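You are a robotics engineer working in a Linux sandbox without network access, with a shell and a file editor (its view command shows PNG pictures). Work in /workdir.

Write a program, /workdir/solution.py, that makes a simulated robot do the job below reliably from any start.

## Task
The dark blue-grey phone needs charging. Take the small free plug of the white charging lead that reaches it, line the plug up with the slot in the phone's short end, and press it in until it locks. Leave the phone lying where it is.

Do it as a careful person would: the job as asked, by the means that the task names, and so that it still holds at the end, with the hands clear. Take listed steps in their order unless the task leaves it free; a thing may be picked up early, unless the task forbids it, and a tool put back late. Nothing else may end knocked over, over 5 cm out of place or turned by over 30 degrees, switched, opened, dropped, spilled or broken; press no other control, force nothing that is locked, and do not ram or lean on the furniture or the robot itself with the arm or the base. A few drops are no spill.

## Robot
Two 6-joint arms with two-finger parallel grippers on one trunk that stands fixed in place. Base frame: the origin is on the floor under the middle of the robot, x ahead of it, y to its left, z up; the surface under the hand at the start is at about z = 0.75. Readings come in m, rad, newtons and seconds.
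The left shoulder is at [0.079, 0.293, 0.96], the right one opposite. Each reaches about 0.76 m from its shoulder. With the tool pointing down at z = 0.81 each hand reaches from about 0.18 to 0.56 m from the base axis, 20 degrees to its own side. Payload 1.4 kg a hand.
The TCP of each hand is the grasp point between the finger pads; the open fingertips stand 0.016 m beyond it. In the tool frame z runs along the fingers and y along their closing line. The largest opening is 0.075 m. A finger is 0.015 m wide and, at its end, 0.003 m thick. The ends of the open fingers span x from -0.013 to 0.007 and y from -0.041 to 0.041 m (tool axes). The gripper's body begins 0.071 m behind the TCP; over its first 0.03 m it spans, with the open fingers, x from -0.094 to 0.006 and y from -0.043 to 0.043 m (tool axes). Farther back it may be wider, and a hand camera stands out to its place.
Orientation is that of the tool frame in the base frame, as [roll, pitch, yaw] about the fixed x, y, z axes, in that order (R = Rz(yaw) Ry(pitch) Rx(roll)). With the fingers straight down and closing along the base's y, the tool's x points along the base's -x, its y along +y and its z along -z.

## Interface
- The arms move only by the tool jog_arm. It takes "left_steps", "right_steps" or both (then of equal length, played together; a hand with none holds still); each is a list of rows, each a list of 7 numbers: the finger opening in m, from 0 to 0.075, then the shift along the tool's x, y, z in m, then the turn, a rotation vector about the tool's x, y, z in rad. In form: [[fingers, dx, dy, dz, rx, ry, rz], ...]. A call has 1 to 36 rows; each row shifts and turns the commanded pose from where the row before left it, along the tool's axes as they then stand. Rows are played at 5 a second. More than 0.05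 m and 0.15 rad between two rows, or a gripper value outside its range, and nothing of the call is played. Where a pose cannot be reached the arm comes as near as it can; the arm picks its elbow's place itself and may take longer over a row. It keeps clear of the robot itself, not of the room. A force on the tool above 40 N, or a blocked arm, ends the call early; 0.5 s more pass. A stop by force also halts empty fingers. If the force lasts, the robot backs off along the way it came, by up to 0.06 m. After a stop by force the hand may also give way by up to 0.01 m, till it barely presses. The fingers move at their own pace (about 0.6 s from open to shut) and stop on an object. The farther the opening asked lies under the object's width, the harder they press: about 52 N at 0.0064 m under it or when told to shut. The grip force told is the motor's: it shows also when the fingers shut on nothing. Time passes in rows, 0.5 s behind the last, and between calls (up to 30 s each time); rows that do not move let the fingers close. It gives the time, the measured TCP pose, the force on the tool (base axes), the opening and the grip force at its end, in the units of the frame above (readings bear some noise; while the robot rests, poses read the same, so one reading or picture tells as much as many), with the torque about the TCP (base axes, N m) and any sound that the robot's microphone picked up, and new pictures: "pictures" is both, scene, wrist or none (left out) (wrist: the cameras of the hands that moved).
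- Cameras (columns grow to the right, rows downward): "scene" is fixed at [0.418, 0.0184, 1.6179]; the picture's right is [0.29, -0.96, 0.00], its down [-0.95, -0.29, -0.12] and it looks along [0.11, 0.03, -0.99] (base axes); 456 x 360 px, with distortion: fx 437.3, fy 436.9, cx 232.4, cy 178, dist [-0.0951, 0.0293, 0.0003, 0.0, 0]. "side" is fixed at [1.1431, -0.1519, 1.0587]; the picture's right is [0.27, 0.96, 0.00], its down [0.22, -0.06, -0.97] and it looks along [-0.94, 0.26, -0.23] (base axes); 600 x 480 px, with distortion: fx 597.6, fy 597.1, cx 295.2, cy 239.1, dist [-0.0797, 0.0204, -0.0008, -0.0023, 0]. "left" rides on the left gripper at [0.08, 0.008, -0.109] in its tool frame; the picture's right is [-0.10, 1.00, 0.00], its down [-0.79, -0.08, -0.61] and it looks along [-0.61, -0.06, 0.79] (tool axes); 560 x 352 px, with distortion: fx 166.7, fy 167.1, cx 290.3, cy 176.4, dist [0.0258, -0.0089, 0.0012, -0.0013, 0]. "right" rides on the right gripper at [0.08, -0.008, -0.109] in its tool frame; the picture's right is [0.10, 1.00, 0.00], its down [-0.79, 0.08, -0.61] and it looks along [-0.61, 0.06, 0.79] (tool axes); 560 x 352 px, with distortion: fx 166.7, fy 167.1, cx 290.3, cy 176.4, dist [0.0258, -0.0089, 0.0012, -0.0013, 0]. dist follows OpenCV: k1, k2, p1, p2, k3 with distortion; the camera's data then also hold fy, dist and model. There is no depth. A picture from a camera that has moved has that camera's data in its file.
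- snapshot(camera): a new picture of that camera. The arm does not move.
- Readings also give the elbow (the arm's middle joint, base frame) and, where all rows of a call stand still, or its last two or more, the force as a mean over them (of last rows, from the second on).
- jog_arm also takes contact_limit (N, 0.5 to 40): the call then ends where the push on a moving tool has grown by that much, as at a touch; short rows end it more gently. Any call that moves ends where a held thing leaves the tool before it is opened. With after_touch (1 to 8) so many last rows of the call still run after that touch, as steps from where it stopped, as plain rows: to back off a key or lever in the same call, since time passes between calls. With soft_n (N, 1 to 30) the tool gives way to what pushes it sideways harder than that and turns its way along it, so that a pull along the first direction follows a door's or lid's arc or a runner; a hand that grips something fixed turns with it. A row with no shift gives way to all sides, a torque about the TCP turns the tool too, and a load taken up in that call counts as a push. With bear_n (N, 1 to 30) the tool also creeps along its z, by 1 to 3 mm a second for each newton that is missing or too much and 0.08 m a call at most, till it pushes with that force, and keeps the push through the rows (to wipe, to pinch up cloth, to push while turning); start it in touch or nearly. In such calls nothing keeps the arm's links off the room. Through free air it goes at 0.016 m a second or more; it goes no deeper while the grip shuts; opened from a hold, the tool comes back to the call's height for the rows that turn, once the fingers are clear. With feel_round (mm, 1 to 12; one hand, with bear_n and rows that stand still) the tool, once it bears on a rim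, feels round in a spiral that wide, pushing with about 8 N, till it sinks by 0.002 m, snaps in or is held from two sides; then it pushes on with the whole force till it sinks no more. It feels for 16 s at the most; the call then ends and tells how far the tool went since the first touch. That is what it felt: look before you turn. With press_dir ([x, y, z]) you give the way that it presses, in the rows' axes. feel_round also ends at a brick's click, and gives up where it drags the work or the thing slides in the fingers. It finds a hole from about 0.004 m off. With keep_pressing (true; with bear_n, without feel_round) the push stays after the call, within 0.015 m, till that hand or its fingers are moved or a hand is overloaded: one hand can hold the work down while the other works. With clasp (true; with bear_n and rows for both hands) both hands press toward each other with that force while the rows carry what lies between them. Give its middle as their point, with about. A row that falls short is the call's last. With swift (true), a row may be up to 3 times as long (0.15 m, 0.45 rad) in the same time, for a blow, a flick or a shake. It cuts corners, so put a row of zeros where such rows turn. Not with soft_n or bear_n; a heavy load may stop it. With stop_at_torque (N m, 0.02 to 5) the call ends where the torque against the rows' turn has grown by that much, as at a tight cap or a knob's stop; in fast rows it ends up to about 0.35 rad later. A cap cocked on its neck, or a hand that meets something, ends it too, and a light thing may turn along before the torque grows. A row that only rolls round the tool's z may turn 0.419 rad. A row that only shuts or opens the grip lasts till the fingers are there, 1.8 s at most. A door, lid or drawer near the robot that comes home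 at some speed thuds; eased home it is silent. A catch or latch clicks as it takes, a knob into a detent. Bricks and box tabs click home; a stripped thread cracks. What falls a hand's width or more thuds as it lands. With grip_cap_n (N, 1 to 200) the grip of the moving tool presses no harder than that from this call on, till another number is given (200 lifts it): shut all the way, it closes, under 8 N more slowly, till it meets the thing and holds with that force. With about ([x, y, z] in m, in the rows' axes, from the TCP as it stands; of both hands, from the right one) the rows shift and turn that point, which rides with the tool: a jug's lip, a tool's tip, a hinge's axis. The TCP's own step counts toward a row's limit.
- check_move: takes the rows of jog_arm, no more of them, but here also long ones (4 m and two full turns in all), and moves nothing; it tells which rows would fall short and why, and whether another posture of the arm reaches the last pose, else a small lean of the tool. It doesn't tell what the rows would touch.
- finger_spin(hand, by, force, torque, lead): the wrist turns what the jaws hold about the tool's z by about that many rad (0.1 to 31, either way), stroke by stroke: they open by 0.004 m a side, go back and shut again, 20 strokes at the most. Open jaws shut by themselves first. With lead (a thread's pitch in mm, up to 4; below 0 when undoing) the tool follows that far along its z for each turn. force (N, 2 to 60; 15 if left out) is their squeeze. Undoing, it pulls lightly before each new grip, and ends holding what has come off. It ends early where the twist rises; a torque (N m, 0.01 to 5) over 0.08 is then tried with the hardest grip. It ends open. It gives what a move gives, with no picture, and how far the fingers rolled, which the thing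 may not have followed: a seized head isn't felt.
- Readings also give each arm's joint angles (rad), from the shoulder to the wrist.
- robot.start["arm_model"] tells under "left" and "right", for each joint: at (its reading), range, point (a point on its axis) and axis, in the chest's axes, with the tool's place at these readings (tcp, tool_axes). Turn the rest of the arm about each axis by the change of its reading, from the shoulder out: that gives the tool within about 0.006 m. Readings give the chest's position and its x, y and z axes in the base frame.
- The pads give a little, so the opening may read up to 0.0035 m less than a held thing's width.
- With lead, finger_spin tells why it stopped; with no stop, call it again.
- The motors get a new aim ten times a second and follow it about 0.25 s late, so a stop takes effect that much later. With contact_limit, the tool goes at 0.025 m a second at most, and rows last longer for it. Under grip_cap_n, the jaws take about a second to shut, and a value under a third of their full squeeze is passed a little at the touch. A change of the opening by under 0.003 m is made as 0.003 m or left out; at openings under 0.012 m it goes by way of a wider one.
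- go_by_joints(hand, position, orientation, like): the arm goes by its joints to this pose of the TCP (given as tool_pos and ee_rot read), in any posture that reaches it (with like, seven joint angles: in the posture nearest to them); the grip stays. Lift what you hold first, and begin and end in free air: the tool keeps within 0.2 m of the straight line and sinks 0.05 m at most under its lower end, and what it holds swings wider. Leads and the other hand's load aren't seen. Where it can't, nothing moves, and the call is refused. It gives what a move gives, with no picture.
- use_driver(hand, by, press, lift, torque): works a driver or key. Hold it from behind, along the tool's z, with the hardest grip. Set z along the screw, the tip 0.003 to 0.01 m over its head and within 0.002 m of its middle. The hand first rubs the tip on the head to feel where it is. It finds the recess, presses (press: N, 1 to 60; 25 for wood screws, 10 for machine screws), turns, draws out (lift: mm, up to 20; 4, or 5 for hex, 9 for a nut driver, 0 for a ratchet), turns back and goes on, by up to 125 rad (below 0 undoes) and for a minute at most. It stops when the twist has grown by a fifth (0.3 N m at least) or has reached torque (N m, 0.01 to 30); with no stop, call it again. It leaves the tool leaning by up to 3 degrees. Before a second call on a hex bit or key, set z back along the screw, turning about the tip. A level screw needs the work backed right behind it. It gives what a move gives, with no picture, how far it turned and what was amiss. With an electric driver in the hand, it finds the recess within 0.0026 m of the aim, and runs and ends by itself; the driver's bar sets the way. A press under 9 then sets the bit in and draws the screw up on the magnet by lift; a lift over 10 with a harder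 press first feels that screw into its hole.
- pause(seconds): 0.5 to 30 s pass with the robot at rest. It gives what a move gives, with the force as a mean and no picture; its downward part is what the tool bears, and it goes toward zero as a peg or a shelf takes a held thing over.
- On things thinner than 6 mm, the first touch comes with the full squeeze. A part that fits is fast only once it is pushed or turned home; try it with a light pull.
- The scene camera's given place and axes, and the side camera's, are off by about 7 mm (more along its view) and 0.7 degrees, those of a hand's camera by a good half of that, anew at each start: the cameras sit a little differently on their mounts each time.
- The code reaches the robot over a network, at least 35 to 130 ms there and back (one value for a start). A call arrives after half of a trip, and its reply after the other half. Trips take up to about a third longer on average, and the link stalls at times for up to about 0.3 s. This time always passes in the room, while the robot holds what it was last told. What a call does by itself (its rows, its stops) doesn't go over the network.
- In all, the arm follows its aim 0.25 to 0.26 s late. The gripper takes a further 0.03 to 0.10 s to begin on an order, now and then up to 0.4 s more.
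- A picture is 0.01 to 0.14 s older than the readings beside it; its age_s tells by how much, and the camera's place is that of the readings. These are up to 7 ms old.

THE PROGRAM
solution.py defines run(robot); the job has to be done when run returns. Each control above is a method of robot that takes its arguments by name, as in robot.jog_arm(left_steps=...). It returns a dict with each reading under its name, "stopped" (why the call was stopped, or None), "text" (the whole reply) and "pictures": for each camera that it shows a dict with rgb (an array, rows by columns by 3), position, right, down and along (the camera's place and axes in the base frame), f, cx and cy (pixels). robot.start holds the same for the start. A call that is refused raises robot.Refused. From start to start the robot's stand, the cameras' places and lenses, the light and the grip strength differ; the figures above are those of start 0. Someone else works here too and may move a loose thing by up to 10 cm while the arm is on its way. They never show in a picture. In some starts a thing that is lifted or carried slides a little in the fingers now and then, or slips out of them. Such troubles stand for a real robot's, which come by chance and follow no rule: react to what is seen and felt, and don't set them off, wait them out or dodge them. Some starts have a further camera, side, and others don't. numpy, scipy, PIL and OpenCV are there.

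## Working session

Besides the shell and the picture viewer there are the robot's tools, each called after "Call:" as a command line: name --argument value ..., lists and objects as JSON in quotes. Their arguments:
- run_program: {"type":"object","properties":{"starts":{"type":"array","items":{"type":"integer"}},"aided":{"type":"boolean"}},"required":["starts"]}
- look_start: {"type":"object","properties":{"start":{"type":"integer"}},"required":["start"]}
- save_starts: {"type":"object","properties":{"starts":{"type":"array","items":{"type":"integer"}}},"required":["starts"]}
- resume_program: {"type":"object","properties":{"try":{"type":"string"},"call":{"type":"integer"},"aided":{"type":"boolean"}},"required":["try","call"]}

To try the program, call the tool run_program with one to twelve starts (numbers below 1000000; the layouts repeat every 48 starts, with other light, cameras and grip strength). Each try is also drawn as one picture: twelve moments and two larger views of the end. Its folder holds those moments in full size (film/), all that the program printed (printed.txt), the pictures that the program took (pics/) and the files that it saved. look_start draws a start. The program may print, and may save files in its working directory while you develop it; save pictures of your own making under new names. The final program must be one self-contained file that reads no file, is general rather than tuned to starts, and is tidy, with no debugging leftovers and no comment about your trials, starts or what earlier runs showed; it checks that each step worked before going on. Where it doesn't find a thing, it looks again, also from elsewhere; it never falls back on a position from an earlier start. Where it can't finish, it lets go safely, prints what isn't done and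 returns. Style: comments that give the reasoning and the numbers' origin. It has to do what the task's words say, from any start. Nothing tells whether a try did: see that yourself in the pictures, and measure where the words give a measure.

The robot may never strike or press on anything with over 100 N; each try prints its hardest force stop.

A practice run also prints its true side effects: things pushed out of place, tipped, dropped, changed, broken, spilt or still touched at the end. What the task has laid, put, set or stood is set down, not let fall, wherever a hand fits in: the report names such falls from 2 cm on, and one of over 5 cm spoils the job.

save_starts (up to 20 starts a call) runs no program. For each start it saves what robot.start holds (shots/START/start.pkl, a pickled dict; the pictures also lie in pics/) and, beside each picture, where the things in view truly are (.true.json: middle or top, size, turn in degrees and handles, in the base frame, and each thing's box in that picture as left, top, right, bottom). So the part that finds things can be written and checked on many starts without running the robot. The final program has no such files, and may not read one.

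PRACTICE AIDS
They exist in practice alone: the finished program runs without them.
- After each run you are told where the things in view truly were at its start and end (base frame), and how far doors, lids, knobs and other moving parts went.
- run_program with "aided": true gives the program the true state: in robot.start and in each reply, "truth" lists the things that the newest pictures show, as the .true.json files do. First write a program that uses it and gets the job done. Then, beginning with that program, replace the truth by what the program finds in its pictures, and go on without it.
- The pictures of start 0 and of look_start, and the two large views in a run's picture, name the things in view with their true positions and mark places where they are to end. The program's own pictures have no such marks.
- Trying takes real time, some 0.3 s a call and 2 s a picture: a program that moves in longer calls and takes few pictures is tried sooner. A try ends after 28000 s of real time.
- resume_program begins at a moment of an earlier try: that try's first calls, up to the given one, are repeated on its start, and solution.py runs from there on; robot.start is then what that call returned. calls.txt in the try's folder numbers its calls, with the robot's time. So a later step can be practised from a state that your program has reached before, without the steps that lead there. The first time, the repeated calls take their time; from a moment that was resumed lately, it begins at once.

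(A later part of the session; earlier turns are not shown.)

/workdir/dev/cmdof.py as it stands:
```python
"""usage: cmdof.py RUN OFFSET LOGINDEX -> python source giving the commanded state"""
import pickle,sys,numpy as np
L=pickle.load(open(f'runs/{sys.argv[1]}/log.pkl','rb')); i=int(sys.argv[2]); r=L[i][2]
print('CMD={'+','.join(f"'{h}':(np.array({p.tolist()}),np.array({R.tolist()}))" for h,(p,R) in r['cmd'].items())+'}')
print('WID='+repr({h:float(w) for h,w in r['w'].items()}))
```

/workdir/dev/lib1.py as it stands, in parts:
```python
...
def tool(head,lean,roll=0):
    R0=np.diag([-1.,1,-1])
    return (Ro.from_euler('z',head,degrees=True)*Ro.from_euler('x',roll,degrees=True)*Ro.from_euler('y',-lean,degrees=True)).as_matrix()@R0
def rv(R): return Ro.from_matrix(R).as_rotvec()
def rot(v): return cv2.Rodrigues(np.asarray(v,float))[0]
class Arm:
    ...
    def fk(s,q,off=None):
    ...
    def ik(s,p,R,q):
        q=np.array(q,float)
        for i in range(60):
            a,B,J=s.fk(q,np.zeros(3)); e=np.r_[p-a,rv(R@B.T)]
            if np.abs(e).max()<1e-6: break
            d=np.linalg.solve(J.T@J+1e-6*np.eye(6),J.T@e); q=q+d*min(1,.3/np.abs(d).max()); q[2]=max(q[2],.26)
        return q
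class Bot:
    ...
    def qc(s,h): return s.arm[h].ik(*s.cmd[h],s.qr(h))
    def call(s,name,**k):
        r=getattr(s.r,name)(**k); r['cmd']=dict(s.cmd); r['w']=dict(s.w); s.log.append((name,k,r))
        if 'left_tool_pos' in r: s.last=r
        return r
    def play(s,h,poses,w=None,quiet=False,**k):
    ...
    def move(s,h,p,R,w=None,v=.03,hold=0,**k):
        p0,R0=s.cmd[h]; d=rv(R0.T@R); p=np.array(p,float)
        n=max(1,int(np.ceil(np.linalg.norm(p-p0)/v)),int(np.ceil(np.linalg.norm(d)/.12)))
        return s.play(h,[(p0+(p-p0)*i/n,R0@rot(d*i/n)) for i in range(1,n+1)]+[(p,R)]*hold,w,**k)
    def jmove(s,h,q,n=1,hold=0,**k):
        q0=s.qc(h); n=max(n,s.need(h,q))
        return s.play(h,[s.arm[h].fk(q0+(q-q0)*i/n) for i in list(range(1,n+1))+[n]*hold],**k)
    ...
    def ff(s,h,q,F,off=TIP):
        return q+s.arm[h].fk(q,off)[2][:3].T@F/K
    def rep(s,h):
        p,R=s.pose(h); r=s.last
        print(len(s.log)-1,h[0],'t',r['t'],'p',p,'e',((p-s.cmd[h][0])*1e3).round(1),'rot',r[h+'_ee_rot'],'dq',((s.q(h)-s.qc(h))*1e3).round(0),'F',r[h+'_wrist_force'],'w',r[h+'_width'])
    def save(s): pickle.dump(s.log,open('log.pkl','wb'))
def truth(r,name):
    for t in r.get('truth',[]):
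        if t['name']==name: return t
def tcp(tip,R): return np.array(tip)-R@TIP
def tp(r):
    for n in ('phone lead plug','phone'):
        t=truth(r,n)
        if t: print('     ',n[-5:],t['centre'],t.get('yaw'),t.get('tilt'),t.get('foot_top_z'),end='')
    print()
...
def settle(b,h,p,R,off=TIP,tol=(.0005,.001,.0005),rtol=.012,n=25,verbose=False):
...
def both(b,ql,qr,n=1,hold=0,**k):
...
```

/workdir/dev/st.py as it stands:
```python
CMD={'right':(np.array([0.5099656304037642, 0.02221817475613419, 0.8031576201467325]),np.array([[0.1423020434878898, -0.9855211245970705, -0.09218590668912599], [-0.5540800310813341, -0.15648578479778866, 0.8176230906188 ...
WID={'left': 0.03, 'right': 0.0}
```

```bash
cd /workdir; grep -l blocked runs/*/printed.txt; for f in $(grep -l blocked runs/*/printed.txt); do echo == $f; grep -B3 -A1 blocked $f | cut -c1-220; done; python3 - <<'E'
import pickle,sys
exec(open('dev/lib1.py').read())
for run in ('020_start9','021_start9'):
    L=pickle.load(open(f'runs/{run}/log.pkl','rb'))
    S=L[0][2]; arm={h:Arm(S,h) for h in ('left','right')}
    prev=S
    for i,(n,k,r) in enumerate(L[1:],1):
        if n!='jog_arm': continue
        o=[]
        for h in arm:
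            src=prev if r['stopped'] else r
            p=np.array(src[h+'_tool_pos']);R=Ro.from_euler('xyz',src[h+'_ee_rot']).as_matrix(); q=np.array(src[h+'_joint angles'])[arm[h].k]
            pc,Rc=r['cmd'][h]; qc=arm[h].ik(pc,Rc,q)
            o+= [h[0],round(np.linalg.norm(p-pc)*1e3),round(np.linalg.norm(rv(R@Rc.T)),3),((q-qc)*1e3).round(),qc.round(2)]
        print(i,r['t'],*o,r['stopped'] and 'STOP')
        prev=r
print(arm['right'].rng)
E
```

```text
runs/007_start9/printed.txt
runs/008_start9/printed.txt
runs/020_start9/printed.txt
runs/021_start9/printed.txt
== runs/007_start9/printed.txt
1 l t 82.6 p [0.5267 0.0511 0.83  ] e [1.5 1.4 5. ] rot [3.141, 0.619, 2.807] dq [ -2. -10.  -0.   3.   9.  10.] F [-7.4, 4.8, 0.6] w 0.0119
2 l t 84.6 p [0.5298 0.0485 0.7744] e [ 4.6 -1.2 11.4] rot [-3.14, 0.63, 2.801] dq [ -1. -19.  -7.   8.   5.   4.] F [0.9, -0.9, 2.8] w 0.0119
3 l t 88.2 p [0.5335 0.0471 0.7756] e [102.8 -41.   90.8] rot [-3.141, 0.651, 2.801] dq [ -12. -127.  -71. -223.   55.  -11.] F [0.4, 0.3, 0.9] w 0.0119
   STOP stopped in row 12 (left hand): the arm was blocked (hand on something outside); the commanded pose is now the measured one
       plug [0.533, -0.1, 0.758] 1.0 92 [0.755, 0.762]      phone [0.53, 0.013, 0.754] 180.0 90 [0.75, 0.759]
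== runs/008_start9/printed.txt
10 l t 99.9 p [0.4907 0.1351 0.7586] e [100.3 -38.3  69.8] rot [3.134, 0.594, 2.8] dq [   1. -116.  -65. -216.    7.    2.] F [-1.5, 0.4, 21.0] w 0.0116
F 24
11 l t 102.6 p [0.4998 0.1325 0.7647] e [125.8 -47.2  82.8] rot [3.138, 0.634, 2.806] dq [  -1. -137.  -80. -282.    7.    4.] F [0.9, 0.1, 1.4] w 0.0119
   STOP stopped in row 8 (left hand): the arm was blocked (hand on something outside); the commanded pose is now the measured one
12 l t 103.7 p [0.4827 0.138  0.7814] e [-12.5   6.3 -14.6] rot [3.136, 0.55, 2.798] dq [-1. 21.  8. 32.  7.  5.] F [0.3, 0.0, -3.1] w 0.0119
== runs/020_start9/printed.txt
    21 [-1.2 16.1  3.8]       plug [0.53, -0.072, 0.754] 0.0 92 [0.75, 0.757]      phone [0.529, 0.015, 0.754] -179.0 90 [0.75, 0.759]
6 r t 171.1 p [ 0.5271 -0.0609  0.7752] e [  22.9 -111.5  -57.5] rot [3.138, 0.721, -1.586] dq [-123.   18.   30.  167.  327.    2.] F [-4.0, -19.6, -1.3] w 0.0107
6 l t 171.1 p [0.5279 0.0391 0.7718] e [68.7 17.1 68.5] rot [-3.135, 0.738, 1.667] dq [ -73. -118.  -50.  -25.   41.   -6.] F [0.2, 12.1, 20.3] w 0.0296
   STOP stopped in row 2 (left hand): the arm was blocked (hand on something outside); the commanded pose is now the measured one
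    22 [-0.3  6.2  0.4]       plug [0.53, -0.073, 0.754] 0.0 90 [0.751, 0.757]      phone [0.529, 0.014, 0.754] -179.0 90 [0.75, 0.759]
== runs/021_start9/printed.txt
    16 -2 -0.5 0 0 [-0.7 15.3  3. ]       plug [0.531, -0.071, 0.754] 0.0 90 [0.751, 0.757]      phone [0.529, 0.015, 0.754] -179.0 90 [0.75, 0.759]
    16 -2 1 2 0 [ 2.9 16.2  3.2]       plug [0.534, -0.07, 0.754] 1.0 90 [0.751, 0.757]      phone [0.53, 0.016, 0.754] -177.0 90 [0.75, 0.759]
    16 -2 1 -2 0 [ 1.5 17.   2.8]       plug [0.534, -0.07, 0.754] 1.0 89 [0.751, 0.758]      phone [0.53, 0.017, 0.754] -177.0 90 [0.75, 0.759]
   STOP stopped in row 5 (right hand): the arm was blocked (hand on something outside); the commanded pose is now the measured one
    16 -2 1 0 3 [3.6 7.  0.6]       plug [0.534, -0.073, 0.755] 1.0 87 [0.751, 0.759]      phone [0.53, 0.014, 0.754] -177.0 90 [0.75, 0.759]
1 163.8 l 101 0.242 [ -55. -125.  -44.  -64.   -1.   -3.] [ 0.43  1.12  1.33  0.54  0.93 -0.97] r 97 0.337 [-94.  12.  22. 124. 251.   2.] [ 0.42  0.99  1.21  0.5   0.65 -1.13] None
2 165.4 l 101 0.236 [ -60. -125.  -45.  -57.    6.   -4.] [ 0.43  1.12  1.32  0.54  0.92 -0.97] r 103 0.358 [-98.  14.  23. 132. 265.   4.] [ 0.43  0.99  1.21  0.5   0.64 -1.13] None
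3 167.1 l 100 0.229 [ -62. -122.  -49.  -46.   15.   -4.] [ 0.44  1.12  1.32  0.53  0.91 -0.97] r 109 0.38 [-104.   16.   23.  141.  281.    2.] [ 0.44  0.98  1.21  0.48  0.62 -1.13] None
4 168.7 l 99 0.222 [ -67. -118.  -53.  -34.   22.   -4.] [ 0.44  1.11  1.32  0.53  0.9  -0.97] r 115 0.403 [-110.   15.   27.  149.  296.    4.] [ 0.44  0.98  1.2   0.48  0.6  -1.13] None
5 170.3 l 99 0.217 [ -69. -117.  -52.  -29.   31.   -5.] [ 0.44  1.11  1.32  0.52  0.89 -0.97] r 121 0.423 [-116.   18.   25.  158.  311.    5.] [ 0.45  0.98  1.2   0.46  0.59 -1.12] None
6 171.1 l 98 0.216 [ -73. -119.  -51.  -26.   40.   -7.] [ 0.45  1.11  1.32  0.52  0.88 -0.96] r 127 0.446 [-123.   16.   32.  163.  328.    4.] [ 0.46  0.98  1.2   0.46  0.57 -1.12] None
7 172.0 l 98 0.215 [ -76. -118.  -50.  -21.   49.   -7.] [ 0.45  1.11  1.32  0.51  0.87 -0.96] r 134 0.468 [-129.   17.   34.  172.  343.    3.] [ 0.46  0.98  1.2   0.45  0.56 -1.12] STOP
1 163.8 l 81 0.181 [-56. -98. -38. -30.  26.  -4.] [ 0.43  1.09  1.31  0.52  0.9  -0.97] r 98 0.334 [-96.   7.  38. 109. 243.   9.] [ 0.43  1.    1.19  0.53  0.67 -1.14] None
2 165.4 l 81 0.179 [-56. -98. -36. -30.  26.  -4.] [ 0.43  1.09  1.31  0.52  0.9  -0.97] r 99 0.336 [-95.  10.  35. 117. 246.   5.] [ 0.43  1.    1.16  0.55  0.68 -1.15] None
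3 167.1 l 80 0.18 [-56. -98. -36. -30.  26.  -4.] [ 0.43  1.09  1.31  0.52  0.9  -0.97] r 101 0.335 [-97.  14.  29. 127. 242.  -2.] [ 0.44  1.01  1.14  0.56  0.7  -1.14] None
4 168.7 l 80 0.18 [-56. -98. -36. -30.  26.  -4.] [ 0.43  1.09  1.31  0.52  0.9  -0.97] r 102 0.342 [-96.  12.  33. 126. 245.   3.] [ 0.45  1.01  1.13  0.58  0.71 -1.14] None
5 170.3 l 81 0.18 [ -56. -100.  -36.  -30.   26.   -4.] [ 0.43  1.09  1.31  0.52  0.9  -0.97] r 99 0.362 [-87.  19.   8. 149. 275.   5.] [ 0.44  1.01  1.15  0.55  0.68 -1.15] None
6 171.9 l 80 0.18 [ -56. -100.  -36.  -30.   26.   -4.] [ 0.43  1.09  1.31  0.52  0.9  -0.97] r 99 0.364 [-86.  12.  19. 135. 278.  15.] [ 0.44  1.02  1.12  0.59  0.67 -1.18] None
7 173.6 l 80 0.18 [ -56. -100.  -36.  -30.   26.   -4.] [ 0.43  1.09  1.31  0.52  0.9  -0.97] r 99 0.349 [-91.  14.  18. 140. 261.  -4.] [ 0.44  0.99  1.18  0.52  0.69 -1.11] None
8 175.2 l 81 0.182 [ -56. -100.  -34.  -32.   26.   -4.] [ 0.43  1.09  1.31  0.52  0.9  -0.97] r 102 0.37 [-84.  17.  33. 165. 253.  12.] [ 0.43  1.    1.14  0.51  0.7  -1.15] None
9 176.8 l 81 0.182 [ -56. -100.  -34.  -33.   26.   -4.] [ 0.43  1.09  1.31  0.52  0.9  -0.97] r 99 0.341 [-94.   4.  23.  83. 284.  -3.] [ 0.45  1.03  1.12  0.62  0.66 -1.14] None
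10 178.9 l 81 0.182 [ -56. -100.  -34.  -33.   26.   -4.] [ 0.43  1.09  1.31  0.52  0.9  -0.97] r 113 0.398 [-90.  32.  32. 153. 291.   3.] [ 0.44  1.    1.12  0.55  0.66 -1.14] STOP
[[-2.5831  3.0194]
 [-1.5359  2.0595]
 [ 0.0349  3.0543]
 [-1.5359  1.5359]
 [ 0.0349  3.1067]
 [-2.0595  2.0595]]
```

```bash
cd /workdir
cat > dev/e17.py <<'E'
def run(robot):
    b=Bot(robot,CMD); b.w=WID
    try:
        R0=tool(89,38); A=b.arm['right']
        off=TIP+R0.T@[.0017,.0101,-.0025]
        mouth=np.array([.53,-.060,.7542])
        ql=b.q('left'); q=b.q('right'); p0,Rm,_=A.fk(q,off)
        def go(F,pit=0,yaw=0,fx=0,fz=0,n=2):
            p=A.fk(b.q('right'),off)[0]; R=rot([0,0,yaw/57.3])@rot([pit/57.3,0,0])@Rm
            qh=A.ik(p-R@off,R,q)
            r=both(b,b.ff('left',ql,np.array([0,-.6*F,-16.])),b.ff('right',qh,np.array([fx,F,fz]),off),n,3)
            print('   ',F,pit,yaw,fx,fz,((A.fk(b.q('right'),off)[0]-mouth)*1e3).round(1),r['right_wrist_force'],end=''); tp(r)
            return r
        go(16,-2,1); go(8,-2,1); go(0,-2,1); go(0,-2,1)
        p,R,_=A.fk(b.q('right'),off)
        tp(b.play('right',[b.cmd['right']]*3,w=.018))
        settle(b,'right',p+[0,-.006,0],R,off,tol=(.0007,.001,.001),n=8)
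        tp(b.play('right',[b.cmd['right']]*5,w=0)); b.call('snapshot',camera='right'); b.call('snapshot',camera='side')
        q=b.q('right'); p0,Rm,_=A.fk(q,off)
        for F in (3,6,8,10,12,14,16,18,20):
            if go(F)['stopped']: break
        b.call('snapshot',camera='right'); b.call('snapshot',camera='side')
    finally: b.save()
E
cat dev/lib1.py dev/st.py dev/e17.py > solution.py
```

```text
(no output)
```

Call:
resume_program --try "019_start9" --call 115 --aided true

```text
start 9: the program ran to its end; ended at 188 s after 21 calls; force stops 0; side effects: phone is still touched; phone lead plug is still touched; picture: runs/022_start9/film.png
truly, at the start (base frame, m): phone lead plug middle [0.59, 0.08, 0.753], turned -90.0 degrees; phone middle [0.53, 0.013, 0.754], turned -180.0 degrees; ink pad middle [0.534, -0.447, 0.757], turned -94.0 degrees
truly, at the end (base frame, m): phone lead plug middle [0.532, -0.069, 0.754], turned 1.0 degrees; phone middle [0.53, 0.014, 0.754], turned -178.0 degrees; phone lead middle [0.819, -0.167, 0.755]; storage box lid middle [0.687, 0.366, 0.827], turned to 182.3 degrees (shut 0.0, open 182.0); ink pad middle [0.534, -0.447, 0.757], turned -94.0 degrees; ink pad lid middle [0.61, -0.453, 0.753], turned to 179.5 degrees (shut 0.0, open 180.0); rubber stamp middle [0.75, -0.43, 0.789], turned -82.0 degrees
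truly, parts that move: storage box lid turns from 0 (shut) to 182 (open) degrees: 182.3 at the start, 182.3 to 182.3 on the way, 182.3 at the end; ink pad lid turns from 0 (shut) to 180 (open) degrees: 179.5 at the start, 179.5 to 179.5 on the way, 179.5 at the end
0.75, 0.759]
    0 -2 1 0 0 [0.  5.9 0.3] [1.7, -0.3, 0.9]       plug [0.531, -0.073, 0.754] 1.0 90 [0.751, 0.757]      phone [0.529, 0.014, 0.754] -179.0 90 [0.75, 0.759]
    0 -2 1 0 0 [1.  4.6 0.3] [1.3, 0.5, -0.8]       plug [0.531, -0.073, 0.754] 1.0 91 [0.751, 0.757]      phone [0.529, 0.014, 0.754] -179.0 90 [0.75, 0.759]
5 r t 169.9 p [ 0.5297 -0.0716  0.7726] e [ 1.  -1.2  0.2] rot [3.133, 0.668, -1.58] dq [  1.   3. -10.   9.  13.   8.] F [1.6, 0.6, -0.6] w 0.0177
       plug [0.53, -0.073, 0.754] -1.0 91 [0.751, 0.757]      phone [0.529, 0.014, 0.754] -179.0 90 [0.75, 0.759]
  settled 2 [-0.  -0.5  0.4 -3.  -1.5 -8.2]
8 r t 173.4 p [ 0.5298 -0.0766  0.772 ] e [ 0.4  2.  -0.8] rot [3.131, 0.672, -1.574] dq [ 5.  4. -5. -2.  5.  3.] F [1.8, 0.2, -0.1] w 0.0107
       plug [0.531, -0.073, 0.754] 1.0 91 [0.751, 0.757]      phone [0.529, 0.014, 0.754] -179.0 90 [0.75, 0.759]
    3 0 0 0 0 [0.3 2.7 0.8] [5.7, -2.0, -0.6]       plug [0.531, -0.073, 0.754] 1.0 91 [0.751, 0.757]      phone [0.529, 0.014, 0.754] -179.0 90 [0.75, 0.759]
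    6 0 0 0 0 [-0.3  4.4  1. ] [0.6, -6.1, 0.3]       plug [0.531, -0.073, 0.754] 0.0 91 [0.751, 0.757]      phone [0.529, 0.014, 0.754] -179.0 90 [0.75, 0.759]
    8 0 0 0 0 [-0.6  5.4  1.3] [1.3, -8.1, -1.7]       plug [0.53, -0.073, 0.754] 0.0 91 [0.751, 0.757]      phone [0.529, 0.014, 0.754] -179.0 90 [0.75, 0.759]
    10 0 0 0 0 [-0.8  6.5  1.5] [4.1, -8.5, -1.5]       plug [0.53, -0.073, 0.754] 0.0 91 [0.751, 0.757]      phone [0.529, 0.015, 0.754] -179.0 90 [0.75, 0.759]
    12 0 0 0 0 [-1.   8.1  1.9] [-3.9, -12.4, -0.4]       plug [0.53, -0.073, 0.754] 0.0 91 [0.751, 0.757]      phone [0.529, 0.015, 0.754] -179.0 90 [0.75, 0.759]
    14 0 0 0 0 [-1.2  9.4  2.2] [-3.1, -14.4, -1.2]       plug [0.53, -0.072, 0.754] 0.0 91 [0.751, 0.757]      phone [0.529, 0.015, 0.754] -179.0 90 [0.75, 0.759]
    16 0 0 0 0 [-1.  10.6  2.4] [0.0, -15.7, -0.1]       plug [0.531, -0.072, 0.754] 0.0 91 [0.751, 0.757]      phone [0.529, 0.015, 0.754] -179.0 90 [0.75, 0.759]
   TXT heard: snap
    18 0 0 0 0 [-1.  16.6  3.3] [-5.8, -16.3, -2.8]       plug [0.531, -0.066, 0.754] 1.0 91 [0.751, 0.757]      phone [0.529, 0.017, 0.754] -178.0 90 [0.75, 0.759]
   STOP stopped in row 2 (left hand): the arm was blocked (hand on something outside); the commanded pose is now the measured one
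    20 0 0 0 0 [1.9 6.8 0.3] [6.7, 0.1, 0.2]       plug [0.532, -0.069, 0.754] 1.0 89 [0.751, 0.758]      phone [0.53, 0.014, 0.754] -178.0 90 [0.75, 0.759]
```

```bash
cd /workdir
cat >> dev/lib1.py <<'E'
def duo(b,QL,QR,**k):
    rows={}
    for h,Q in (('left',QL),('right',QR)):
        p0,R0=b.cmd[h]; rr=[]
        for q in Q:
            p,R=b.arm[h].fk(q)
            rr.append([float(x) for x in (b.w[h],*(R0.T@(p-p0)),*rv(R0.T@R))]); p0,R0=p,R
        b.cmd[h]=(p0,R0); rows[h+'_steps']=rr
    r=b.call('jog_arm',**rows,**k)
    if r['stopped']: print('   STOP',r['stopped'])
    for l in r['text'].split('\n'):
        if not l.startswith(('left_','right_','chest','t:','left joints','right joints','stop')): print('   TXT',l)
    return r
def rel(r):
    a,p=truth(r,'phone lead plug'),truth(r,'phone')
    y=np.radians(a['yaw']+90); t=np.radians(a['tilt']-90); tip=np.array(a['centre'])+.0165*np.array([np.cos(y)*np.cos(t),np.sin(y)*np.cos(t),np.sin(t)])
    y=np.radians(p['yaw']+180); Rp=rot([0,0,y]); d=Rp.T@(tip-np.array([*p['centre'][:2],.75]))+[0,.073,0]
    return f"tip {(d*1e3).round(1)} yaw {a['yaw']} tilt {a['tilt']} ft {a['foot_top_z']} ph {p['centre']} {p['yaw']}"
def mouth_of(r):
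    p=truth(r,'phone'); y=np.radians(p['yaw']+180)
    return np.array([*p['centre'][:2],.7542])+rot([0,0,y])@[0,-.073,0],np.degrees(y)
E
cat > dev/e18.py <<'E'
def run(robot):
    ph=np.array([.53,.013,.754])
    R=tool(90,40); g=np.array([ph[0],ph[1]-.073-.035,.755]); RL=tool(15,35)
    b=Bot(robot,{'right':(tcp(g,R),R),'left':(tcp([.45,.22,.88],RL),RL)})
    try:
        RL=tool(-85,42); h=np.array([ph[0],ph[1]-.015,.759])
        b.move('left',tcp(h+[0,0,.05],RL),RL,.04)
        b.move('left',tcp(h+[0,0,-.012],RL),RL,v=.01)
        ql=b.q('left')
        b.jmove('left',b.ff('left',ql,np.array([0,0,-16.])),8,2)
        R0=tool(89,38); A=b.arm['right']
        off=TIP+R0.T@[.0017,.0101,-.0025]
        def go(F,yaw,pit,n=2,hold=1,at=None):
            p=A.fk(b.q('right'),off)[0] if at is None else at
            R=tool(89+y0+yaw,38+pit); qh=A.ik(p-R@off,R,b.q('right'))
            r=both(b,b.ff('left',ql,np.array([0,-.3*F[1],-16.])),b.ff('right',qh,np.array(F,float),off),n,hold)
            print('  ',F,yaw,pit,((A.fk(b.q('right'),off)[0]-mouth)*1e3).round(1),rel(r))
        for dx,yaw in [(2,-10),(1,-10),(3,-10),(2,-7)]:
            mouth,y0=mouth_of(b.last)
            print('TRIAL',dx,yaw)
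            R=tool(89+y0+yaw,37)
            settle(b,'right',mouth+[dx/1e3,-.005,0],R,off,tol=(.0007,.002,.002),n=8)
            at=A.fk(b.q('right'),off)[0]; at[0]=mouth[0]+dx/1e3
            go((0,0,-3),yaw,-1,at=at); at[1]=mouth[1]+.002
            go((0,3,-3),yaw,-1,at=at); go((0,7,-3),yaw,-1)
            for pit in (0,1,2,3,4,5,2): go((0,7,-3),yaw,pit)
            for fx in (-2,-4,-5): go((fx,5,0),yaw,1)
            for s in (.5,0): go((-3,7,0),yaw*s,1,3)
            go((0,10,0),0,0)
            go((0,3,0),0,0); go((0,-3,0),0,0,at=mouth+[0,-.003,0])
            for F in (5,8,11):
                if A.fk(b.q('right'),off)[0][1]<mouth[1]-.008: break
                go((0,-F,0),0,0,at=mouth+[0,-.003,0])
            go((0,0,0),0,0,at=mouth+[0,-.008,0.001])
    finally: b.save()
E
cat dev/lib1.py dev/e18.py > solution.py
```

```text
(no output)
```

Call:
resume_program --try "006_start9" --call 37 --aided true

```text
start 9: the program ran to its end; ended at 194 s after 90 calls; force stops 0; side effects: phone is still touched; phone lead plug is still touched; picture: runs/023_start9/film.png
truly, at the start (base frame, m): phone lead plug middle [0.59, 0.08, 0.753], turned -90.0 degrees; phone middle [0.53, 0.013, 0.754], turned -180.0 degrees; ink pad middle [0.534, -0.447, 0.757], turned -94.0 degrees
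truly, at the end (base frame, m): phone lead plug middle [0.527, -0.082, 0.754], turned 0.0 degrees; phone middle [0.527, 0.016, 0.754], turned -180.0 degrees; phone lead middle [0.819, -0.169, 0.755]; ink pad lid middle [0.61, -0.453, 0.753], turned to 179.5 degrees (shut 0.0, open 180.0); storage box lid middle [0.687, 0.366, 0.827], turned to 182.3 degrees (shut 0.0, open 182.0); rubber stamp middle [0.75, -0.43, 0.789], turned -82.0 degrees
truly, parts that move: storage box lid turns from 0 (shut) to 182 (open) degrees: 182.3 at the start, 182.3 to 182.3 on the way, 182.3 at the end; ink pad lid turns from 0 (shut) to 180 (open) degrees: 179.5 at the start, 179.5 to 179.5 on the way, 179.5 at the end
0.016, 0.754] -180.0
   (0, 0, 0) 0 0 [-1.9 -8.5 -0.1] tip [-3.  -9.5  3.7] yaw 0.0 tilt 89 ft [0.751, 0.757] ph [0.528, 0.016, 0.754] -180.0
TRIAL 2 -7
  settled 2 [ 0.  -0.4  0.2 -7.2  0.5 -8.8]
   (0, 0, -3) -7 -1 [ 0.5 -6.2 -1.6] tip [ 2.  -7.6  3.7] yaw -7.0 tilt 89 ft [0.75, 0.757] ph [0.527, 0.016, 0.754] -180.0
   (0, 3, -3) -7 -1 [-1.3  3.3  0.1] tip [ 1.  -0.6  3.7] yaw -7.0 tilt 89 ft [0.751, 0.758] ph [0.527, 0.016, 0.754] -180.0
   (0, 7, -3) -7 -1 [-1.7  6.   0.7] tip [1.  0.4 3.7] yaw -7.0 tilt 89 ft [0.751, 0.758] ph [0.527, 0.016, 0.754] -180.0
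   (0, 7, -3) -7 0 [-1.6  6.2  0.8] tip [1.  0.4 3.7] yaw -7.0 tilt 89 ft [0.751, 0.758] ph [0.527, 0.016, 0.754] -180.0
   (0, 7, -3) -7 1 [-1.6  6.2  0.7] tip [1.  0.4 4. ] yaw -7.0 tilt 90 ft [0.751, 0.757] ph [0.527, 0.016, 0.754] -180.0
   (0, 7, -3) -7 2 [-1.7  6.1  0.9] tip [1.  0.4 4.3] yaw -7.0 tilt 91 ft [0.751, 0.757] ph [0.527, 0.016, 0.754] -180.0
   (0, 7, -3) -7 3 [-1.9  6.2  1. ] tip [1.  0.4 4.6] yaw -7.0 tilt 92 ft [0.75, 0.757] ph [0.527, 0.016, 0.754] -180.0
   (0, 7, -3) -7 4 [-1.9  6.   1.1] tip [1.  0.4 3.6] yaw -7.0 tilt 92 ft [0.75, 0.757] ph [0.527, 0.016, 0.754] -180.0
   (0, 7, -3) -7 5 [-1.8  6.   1.2] tip [1.  0.4 3.9] yaw -7.0 tilt 93 ft [0.75, 0.757] ph [0.527, 0.016, 0.754] -180.0
   (0, 7, -3) -7 2 [-2.   6.2  1. ] tip [1.  0.4 4.6] yaw -7.0 tilt 92 ft [0.75, 0.757] ph [0.527, 0.016, 0.754] -180.0
   (-2, 5, 0) -7 1 [-2.3  6.   1.2] tip [1.  0.4 4.3] yaw -7.0 tilt 91 ft [0.751, 0.757] ph [0.527, 0.016, 0.754] -180.0
   (-4, 5, 0) -7 1 [-2.9  6.4  1.2] tip [1.  0.4 4.3] yaw -7.0 tilt 91 ft [0.751, 0.757] ph [0.527, 0.016, 0.754] -180.0
   (-5, 5, 0) -7 1 [-3.4  6.6  1. ] tip [1.3 0.3 4.3] yaw -8.0 tilt 91 ft [0.751, 0.757] ph [0.527, 0.016, 0.754] -180.0
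   (-3, 7, 0) -3.5 1 [-2.8  7.2  1.1] tip [0.4 0.4 4. ] yaw -5.0 tilt 90 ft [0.751, 0.757] ph [0.527, 0.016, 0.754] -180.0
   (-3, 7, 0) 0 1 [-2.7  7.1  1. ] tip [0.3 1.5 4. ] yaw -1.0 tilt 90 ft [0.751, 0.758] ph [0.527, 0.016, 0.754] -180.0
   (0, 10, 0) 0 0 [-1.7  8.3  1.9] tip [0.3 1.5 3.7] yaw -1.0 tilt 89 ft [0.751, 0.758] ph [0.527, 0.016, 0.754] -180.0
   (0, 3, 0) 0 0 [-0.9  5.4  1.1] tip [0.  1.5 3.7] yaw 0.0 tilt 89 ft [0.751, 0.758] ph [0.527, 0.016, 0.754] -180.0
   (0, -3, 0) 0 0 [  2.6 -10.2  -1.1] tip [ 2.3 -8.5  3.7] yaw -1.0 tilt 89 ft [0.75, 0.757] ph [0.527, 0.016, 0.754] -180.0
   (0, 0, 0) 0 0 [ 0.2 -8.  -0.3] tip [ 0.  -8.5  3.7] yaw 0.0 tilt 89 ft [0.75, 0.757] ph [0.527, 0.016, 0.754] -180.0
```

```bash
cd /workdir; cat runs/023_start9/printed.txt | cut -c1-200 | sed -n 4,68p
```

```text
TRIAL 2 -10
  settled 2 [ 0.2  1.4  0.2 -6.9  2.6 -5.8]
   (0, 0, -3) -10 -1 [ 1.1 -7.7 -1.2] tip [ 1.9 -9.8  3.7] yaw -10.0 tilt 89 ft [0.75, 0.757] ph [0.53, 0.013, 0.754] -180.0
   (0, 3, -3) -10 -1 [-1.1  3.  -0. ] tip [-0.1 -0.8  4. ] yaw -10.0 tilt 90 ft [0.751, 0.757] ph [0.53, 0.013, 0.754] -180.0
   (0, 7, -3) -10 -1 [-2.   6.1  0.7] tip [-0.1  0.2  4. ] yaw -10.0 tilt 90 ft [0.751, 0.758] ph [0.53, 0.013, 0.754] -180.0
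   (0, 7, -3) -10 0 [-2.   6.4  1.1] tip [-0.1  0.2  4. ] yaw -10.0 tilt 90 ft [0.751, 0.757] ph [0.53, 0.013, 0.754] -180.0
   (0, 7, -3) -10 1 [-2.   6.2  1. ] tip [-0.1  0.2  4. ] yaw -10.0 tilt 90 ft [0.751, 0.757] ph [0.53, 0.013, 0.754] -180.0
   (0, 7, -3) -10 2 [-2.   6.1  1. ] tip [-0.1  0.2  4.3] yaw -10.0 tilt 91 ft [0.75, 0.757] ph [0.53, 0.013, 0.754] -180.0
   (0, 7, -3) -10 3 [-1.7  6.1  1.6] tip [0.1 1.2 4.6] yaw -11.0 tilt 92 ft [0.75, 0.757] ph [0.53, 0.013, 0.754] -180.0
   (0, 7, -3) -10 4 [-1.8  6.   1.4] tip [0.1 1.2 3.9] yaw -11.0 tilt 93 ft [0.75, 0.757] ph [0.53, 0.013, 0.754] -180.0
   (0, 7, -3) -10 5 [-1.8  5.9  1.5] tip [0.1 1.2 4.2] yaw -11.0 tilt 94 ft [0.749, 0.757] ph [0.53, 0.013, 0.755] -180.0
   (0, 7, -3) -10 2 [-2.1  6.2  1.2] tip [0.1 1.2 4.6] yaw -11.0 tilt 92 ft [0.75, 0.757] ph [0.53, 0.013, 0.754] -180.0
   (-2, 5, 0) -10 1 [-2.3  6.1  1.5] tip [0.1 1.2 4.3] yaw -11.0 tilt 91 ft [0.75, 0.757] ph [0.53, 0.013, 0.754] -180.0
   (-4, 5, 0) -10 1 [-3.3  6.4  1.4] tip [1.1 1.2 4.3] yaw -11.0 tilt 91 ft [0.75, 0.757] ph [0.529, 0.013, 0.754] -180.0
   (-5, 5, 0) -10 1 [-3.9  6.6  0.8] tip [1.1 1.2 4.3] yaw -11.0 tilt 91 ft [0.75, 0.757] ph [0.529, 0.013, 0.754] -180.0
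   (-3, 7, 0) -5.0 1 [-2.9  7.2  1.1] tip [0.7 1.4 4. ] yaw -6.0 tilt 90 ft [0.751, 0.757] ph [0.529, 0.013, 0.754] -180.0
   (-3, 7, 0) 0 1 [-2.7  7.4  1.2] tip [0.3 1.5 4. ] yaw -1.0 tilt 90 ft [0.751, 0.757] ph [0.529, 0.013, 0.754] -180.0
   (0, 10, 0) 0 0 [-1.8  8.9  2. ] tip [0.  0.5 4. ] yaw 0.0 tilt 90 ft [0.751, 0.757] ph [0.529, 0.014, 0.754] -180.0
   (0, 3, 0) 0 0 [-1.1  6.1  0.8] tip [0.  0.5 3.7] yaw 0.0 tilt 89 ft [0.751, 0.757] ph [0.529, 0.014, 0.754] -180.0
   (0, -3, 0) 0 0 [  1.6 -10.2  -1.4] tip [ 1.3 -9.5  3.7] yaw -1.0 tilt 89 ft [0.75, 0.757] ph [0.529, 0.014, 0.754] -180.0
   (0, 0, 0) 0 0 [-0.1 -6.7  0.2] tip [ 0.  -7.5  4. ] yaw 0.0 tilt 90 ft [0.751, 0.757] ph [0.529, 0.014, 0.754] -180.0
TRIAL 1 -10
  settled 3 [-0.3  0.1  0.  -2.2  5.8  4.2]
   (0, 0, -3) -10 -1 [-1.  -6.8 -1.2] tip [ 0.1 -8.8  3.4] yaw -11.0 tilt 88 ft [0.75, 0.757] ph [0.529, 0.014, 0.754] -180.0
   (0, 3, -3) -10 -1 [-4.4  2.5 -0.8] tip [-3.1 -1.8  3.7] yaw -10.0 tilt 89 ft [0.75, 0.757] ph [0.529, 0.014, 0.754] -180.0
   (0, 7, -3) -10 -1 [-4.8  4.1 -0.2] tip [-3.1 -1.8  3.7] yaw -10.0 tilt 89 ft [0.75, 0.757] ph [0.529, 0.014, 0.754] -180.0
   (0, 7, -3) -10 0 [-4.8  3.9 -0.2] tip [-3.1 -1.8  3.7] yaw -10.0 tilt 89 ft [0.75, 0.757] ph [0.529, 0.014, 0.754] -180.0
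   (0, 7, -3) -10 1 [-4.7  4.   0.1] tip [-3.1 -1.8  3.7] yaw -10.0 tilt 89 ft [0.75, 0.757] ph [0.529, 0.014, 0.754] -180.0
   (0, 7, -3) -10 2 [-4.7  4.1  0.4] tip [-3.1 -1.8  4. ] yaw -10.0 tilt 90 ft [0.751, 0.757] ph [0.529, 0.014, 0.754] -180.0
   (0, 7, -3) -10 3 [-4.6  4.2  0.7] tip [-2.9 -0.8  4.3] yaw -11.0 tilt 91 ft [0.75, 0.757] ph [0.529, 0.014, 0.754] -180.0
   (0, 7, -3) -10 4 [-4.8  4.2  1.2] tip [-2.9 -0.8  3.9] yaw -11.0 tilt 93 ft [0.75, 0.757] ph [0.529, 0.014, 0.754] -180.0
   (0, 7, -3) -10 5 [-4.8  4.1  1.7] tip [-2.9 -0.8  5.2] yaw -11.0 tilt 94 ft [0.749, 0.758] ph [0.529, 0.014, 0.754] -180.0
   (0, 7, -3) -10 2 [-5.1  4.5  1.6] tip [-3.1 -0.8  4.6] yaw -10.0 tilt 92 ft [0.75, 0.758] ph [0.529, 0.014, 0.754] -180.0
   (-2, 5, 0) -10 1 [-6.5  4.1  1.8] tip [-3.9 -0.8  5.3] yaw -11.0 tilt 91 ft [0.751, 0.758] ph [0.529, 0.014, 0.754] -180.0
   (-4, 5, 0) -10 1 [-17.1   4.4   0.6] tip [-14.1  -0.8   4.3] yaw -10.0 tilt 91 ft [0.75, 0.757] ph [0.529, 0.014, 0.754] -180.0
   (-5, 5, 0) -10 1 [-24.7   4.9   0.5] tip [-21.1  -0.8   4.3] yaw -10.0 tilt 91 ft [0.75, 0.757] ph [0.529, 0.014, 0.754] -180.0
   (-3, 7, 0) -5.0 1 [-34.3   6.3   1.1] tip [-31.3   0.4   4. ] yaw -6.0 tilt 90 ft [0.751, 0.757] ph [0.529, 0.014, 0.754] -180.0
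   (-3, 7, 0) 0 1 [-47.7  20.1   4.6] tip [-45.   13.5   7.9] yaw 0.0 tilt 93 ft [0.753, 0.761] ph [0.528, 0.015, 0.754] 180.0
   (0, 10, 0) 0 0 [-48.3  27.2   5.7] tip [-44.7  18.5   7.2] yaw -1.0 tilt 94 ft [0.752, 0.76] ph [0.528, 0.015, 0.754] 180.0
   (0, 3, 0) 0 0 [-47.6  21.5   3.8] tip [-44.4  15.5   6.6] yaw -2.0 tilt 92 ft [0.752, 0.76] ph [0.528, 0.015, 0.754] 180.0
   (0, -3, 0) 0 0 [ -3.3 -20.1  -0.1] tip [ -2.4 -22.5   5.1] yaw -2.0 tilt 87 ft [0.752, 0.76] ph [0.528, 0.015, 0.754] -180.0
   (0, 0, 0) 0 0 [  1.5 -10.2   3.7] tip [  2.  -13.5   7.7] yaw 0.0 tilt 89 ft [0.755, 0.761] ph [0.528, 0.015, 0.754] -180.0
TRIAL 3 -10
  settled 4 [ 0.6  0.2  0.2 -2.2  5.8  0.2]
   (0, 0, -3) -10 -1 [ 1.  -7.6 -1.6] tip [ 1.9 -8.8  3.4] yaw -10.0 tilt 88 ft [0.75, 0.757] ph [0.528, 0.015, 0.754] -180.0
   (0, 3, -3) -10 -1 [-0.5  3.5 -0.2] tip [0.9 0.2 4.7] yaw -10.0 tilt 89 ft [0.751, 0.758] ph [0.528, 0.015, 0.754] -180.0
   (0, 7, -3) -10 -1 [-1.   6.4  1.1] tip [0.9 1.2 3.7] yaw -10.0 tilt 89 ft [0.751, 0.758] ph [0.528, 0.015, 0.754] -180.0
   (0, 7, -3) -10 0 [-1.   6.4  1.3] tip [0.9 1.2 3.7] yaw -10.0 tilt 89 ft [0.751, 0.758] ph [0.528, 0.015, 0.754] -180.0
   (0, 7, -3) -10 1 [-1.   6.3  1.2] tip [0.9 1.2 4. ] yaw -10.0 tilt 90 ft [0.751, 0.757] ph [0.528, 0.015, 0.754] -180.0
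   (0, 7, -3) -10 2 [-1.1  6.3  0.8] tip [0.9 1.2 4.3] yaw -10.0 tilt 91 ft [0.751, 0.757] ph [0.528, 0.015, 0.754] -180.0
   (0, 7, -3) -10 3 [-1.   6.3  0.9] tip [0.9 0.2 4.6] yaw -10.0 tilt 92 ft [0.75, 0.757] ph [0.528, 0.016, 0.754] -180.0
   (0, 7, -3) -10 4 [-1.   6.3  1. ] tip [1.1 0.2 4.9] yaw -11.0 tilt 93 ft [0.75, 0.757] ph [0.528, 0.016, 0.754] -180.0
   (0, 7, -3) -10 5 [-1.2  6.1  1.5] tip [1.1 1.2 3.9] yaw -11.0 tilt 93 ft [0.749, 0.757] ph [0.528, 0.015, 0.755] -180.0
   (0, 7, -3) -10 2 [-1.3  6.5  1.2] tip [0.9 0.2 4.6] yaw -10.0 tilt 92 ft [0.75, 0.757] ph [0.528, 0.016, 0.754] -180.0
   (-2, 5, 0) -10 1 [-2.   6.2  1.4] tip [-0.1  0.2  4.3] yaw -10.0 tilt 91 ft [0.751, 0.757] ph [0.528, 0.016, 0.754] -180.0
   (-4, 5, 0) -10 1 [-2.8  6.8  1.1] tip [-0.1  0.2  4.3] yaw -10.0 tilt 91 ft [0.751, 0.757] ph [0.528, 0.016, 0.754] -180.0
   (-5, 5, 0) -10 1 [-3.3  7.   1.2] tip [-0.1  0.2  4.3] yaw -10.0 tilt 91 ft [0.751, 0.757] ph [0.528, 0.016, 0.754] -180.0
   (-3, 7, 0) -5.0 1 [-2.7  7.7  1.2] tip [-0.3  0.4  4. ] yaw -6.0 tilt 90 ft [0.751, 0.757] ph [0.528, 0.016, 0.754] -180.0
   (-3, 7, 0) 0 1 [-2.2  7.7  1.3] tip [0.3 0.5 4. ] yaw -1.0 tilt 90 ft [0.751, 0.757] ph [0.528, 0.016, 0.754] -180.0
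   (0, 10, 0) 0 0 [-1.4  9.1  2.1] tip [0.  0.5 4. ] yaw 0.0 tilt 90 ft [0.751, 0.757] ph [0.528, 0.016, 0.754] -180.0
   (0, 3, 0) 0 0 [-0.9  6.1  0.9] tip [0.  0.5 3.7] yaw 0.0 tilt 89 ft [0.751, 0.758] ph [0.528, 0.016, 0.754] -180.0
   (0, -3, 0) 0 0 [  1.3 -11.   -1.3] tip [  0.3 -11.5   3.4] yaw -1.0 tilt 88 ft [0.75, 0.757] ph [0.528, 0.016, 0.754] -180.0
   (0, 0, 0) 0 0 [-1.9 -8.5 -0.1] tip [-3.  -9.5  3.7] yaw 0.0 tilt 89 ft [0.751, 0.757] ph [0.528, 0.016, 0.754] -180.0
TRIAL 2 -7
  settled 2 [ 0.  -0.4  0.2 -7.2  0.5 -8.8]
```

```bash
cd /workdir
cat > dev/e19.py <<'E'
def run(robot):
    ph=np.array([.53,.013,.754])
    R=tool(90,40); g=np.array([ph[0],ph[1]-.073-.035,.755]); RL=tool(15,35)
    b=Bot(robot,{'right':(tcp(g,R),R),'left':(tcp([.45,.22,.88],RL),RL)})
    try:
        RL=tool(-85,42); h=np.array([ph[0],ph[1]-.015,.759])
        b.move('left',tcp(h+[0,0,.05],RL),RL,.04)
        b.move('left',tcp(h+[0,0,-.012],RL),RL,v=.01)
        ql=b.q('left')
        b.jmove('left',b.ff('left',ql,np.array([0,0,-16.])),8,2)
        R0=tool(89,38); A=b.arm['right']
        off=TIP+R0.T@[.0017,.0101,-.0025]
        def go(F,yaw,pit,n=2,hold=1,at=None,share=.3):
            p=A.fk(b.q('right'),off)[0] if at is None else at
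            R=tool(89+y0+yaw,38+pit); qh=A.ik(p-R@off,R,b.q('right'))
            r=both(b,b.ff('left',ql,np.array([0,-share*F[1],-16.])),b.ff('right',qh,np.array(F,float),off),n,hold)
            print('  ',F,yaw,pit,((A.fk(b.q('right'),off)[0]-mouth)*1e3).round(1),rel(r))
            return r
        for k,(dx,yaw) in enumerate([(5,-10),(3.5,-10),(2.5,-10)]):
            mouth,y0=mouth_of(b.last)
            print('TRIAL',dx,yaw)
            R=tool(89+y0+yaw,37)
            settle(b,'right',mouth+[dx/1e3,-.004,0],R,off,tol=(.0007,.002,.002),n=8)
            settle(b,'right',mouth+[dx/1e3,.001,-.0005],R,off,tol=(.0007,.001,.002),n=6)
            go((0,3,-3),yaw,-1); go((0,7,-3),yaw,-1)
            for pit in (1,3,5,2): go((0,7,-3),yaw,pit)
            for fx in (-2,-3,-4,-5): go((fx,4,0),yaw,1)
            for s in (.5,0): go((-3,7,0),yaw*s,1,3)
            go((0,10,0),0,0)
            if k==2: break
            go((0,3,0),0,0); go((0,-3,0),0,0,at=mouth+[0,-.003,0])
            for F in (5,8,11):
                if A.fk(b.q('right'),off)[0][1]<mouth[1]-.008: break
                go((0,-F,0),0,0,at=mouth+[0,-.003,0])
            go((0,0,0),0,0,at=mouth+[0,-.008,0.001])
        go((0,12,0),0,0); go((0,4,0),0,0); go((0,0,0),0,0)
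        b.jmove('left',ql,6); b.move('left',tcp(h+[0,0,.025],RL),RL); h[1]+=.058; b.move('left',tcp(h+[0,0,.025],RL),RL,.03)
        b.move('left',tcp(h+[0,0,-.012],RL),RL,v=.01); ql=b.q('left')
        for F in (0,4,8,12,14,16,18,20,22,24,26,28):
            if go((0,F,0),0,0,share=.55)['stopped']: break
            b.rep('right')
    finally: b.save()
E
cat dev/lib1.py dev/e19.py > solution.py
```

```text
(no output)
```

Call:
resume_program --try "006_start9" --call 37 --aided true

```text
start 9: the program ran to its end; ended at 189 s after 93 calls; force stops 0; side effects: phone is still touched; phone lead plug is still touched; picture: runs/024_start9/film.png
truly, at the start (base frame, m): phone lead plug middle [0.59, 0.08, 0.753], turned -90.0 degrees; phone middle [0.53, 0.013, 0.754], turned -180.0 degrees; ink pad middle [0.534, -0.447, 0.757], turned -94.0 degrees
truly, at the end (base frame, m): phone lead plug middle [0.522, -0.044, 0.755], turned 1.0 degrees; phone middle [0.52, 0.043, 0.754], turned -179.0 degrees; phone lead middle [0.819, -0.165, 0.755]; storage box lid middle [0.687, 0.366, 0.827], turned to 182.3 degrees (shut 0.0, open 182.0); ink pad lid middle [0.61, -0.453, 0.753], turned to 179.5 degrees (shut 0.0, open 180.0); rubber stamp middle [0.75, -0.43, 0.789], turned -82.0 degrees
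truly, parts that move: storage box lid turns from 0 (shut) to 182 (open) degrees: 182.3 at the start, 182.3 to 182.3 on the way, 182.3 at the end; ink pad lid turns from 0 (shut) to 180 (open) degrees: 179.5 at the start, 179.5 to 179.5 on the way, 179.5 at the end
5, 0.754] 179.0
85 r t 180.4 p [ 0.5226 -0.0675  0.7735] e [ -0.4 -20.3  -8.4] rot [3.142, 0.661, -1.585] dq [-16.   2.   6.  32.  68.   4.] F [-2.5, -4.1, -1.3] w 0.0107
   (0, 8, 0) 0 0 [-3.8  9.7  1.5] tip [0.2 2.5 4. ] yaw 0.0 tilt 90 ft [0.751, 0.757] ph [0.526, 0.015, 0.754] 179.0
86 r t 181.6 p [ 0.5224 -0.0654  0.7738] e [  2.9 -43.9 -18.9] rot [3.141, 0.667, -1.588] dq [-43.   8.  10.  64. 126.   4.] F [-3.0, -7.7, 0.1] w 0.0107
   (0, 12, 0) 0 0 [-4.4 11.6  2.1] tip [0.2 2.5 4. ] yaw 0.0 tilt 90 ft [0.751, 0.757] ph [0.526, 0.015, 0.754] 179.0
87 r t 182.8 p [ 0.5218 -0.0635  0.7744] e [  6.1 -66.5 -29.8] rot [-3.14, 0.67, -1.585] dq [-68.   8.  23.  94. 187.   2.] F [-3.7, -11.2, -1.2] w 0.0107
   (0, 14, 0) 0 0 [-4.4 13.1  2.7] tip [0.2 2.5 4. ] yaw 0.0 tilt 90 ft [0.751, 0.757] ph [0.526, 0.016, 0.754] 179.0
88 r t 184.1 p [ 0.5218 -0.0621  0.7749] e [  9.1 -77.9 -35.9] rot [-3.14, 0.672, -1.583] dq [-81.  12.  22. 115. 216.  -2.] F [2.8, -12.9, -0.5] w 0.0107
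   (0, 16, 0) 0 0 [-4.6 14.4  3. ] tip [0.2 2.5 4. ] yaw 0.0 tilt 90 ft [0.751, 0.757] ph [0.526, 0.016, 0.754] 179.0
89 r t 185.3 p [ 0.5216 -0.0608  0.7752] e [ 11.6 -88.7 -42.2] rot [-3.138, 0.675, -1.581] dq [-94.  12.  32. 128. 245.  -3.] F [-3.8, -14.7, -1.3] w 0.0107
   (0, 18, 0) 0 0 [-5.9 26.4  4.2] tip [-0.3  3.5  4. ] yaw 1.0 tilt 90 ft [0.751, 0.757] ph [0.524, 0.027, 0.754] -180.0
90 r t 186.5 p [ 0.5204 -0.0492  0.7761] e [ 13.7 -89.  -48. ] rot [-3.125, 0.693, -1.557] dq [-90.  16.  36. 125. 263.   1.] F [3.0, -13.5, -3.3] w 0.0107
   (0, 20, 0) 0 0 [-7.4 40.1  4.7] tip [0.5 3.5 4.3] yaw 1.0 tilt 91 ft [0.751, 0.757] ph [0.521, 0.039, 0.754] -179.0
91 r t 187.7 p [ 0.519  -0.0358  0.7763] e [ 17.4 -98.3 -57.2] rot [-3.128, 0.71, -1.553] dq [-104.   24.   41.  145.  273.   -3.] F [-5.3, -18.6, -0.5] w 0.0107
   TXT right hand out of reach, approached as far as the arm can: row 1 (row 1: the arm would meet the other arm; short by 0.01 m and 0.017 rad)
   (0, 22, 0) 0 0 [-7.3 41.6  4.7] tip [0.5 2.5 4.3] yaw 1.0 tilt 91 ft [0.751, 0.757] ph [0.521, 0.041, 0.754] -179.0
92 r t 188.6 p [ 0.5191 -0.0343  0.7763] e [  23.4 -121.2  -66.7] rot [-3.128, 0.712, -1.553] dq [-140.   18.   65.  181.  290.  -30.] F [-4.6, -18.9, -3.1] w 0.0107
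   STOP stopped in row 2 (left hand): the arm was blocked (hand on something outside); the commanded pose is now the measured one
   (0, 24, 0) 0 0 [-7.3 35.4  1.7] tip [0.5 2.5 4.7] yaw 1.0 tilt 89 ft [0.751, 0.758] ph [0.52, 0.043, 0.754] -179.0
```

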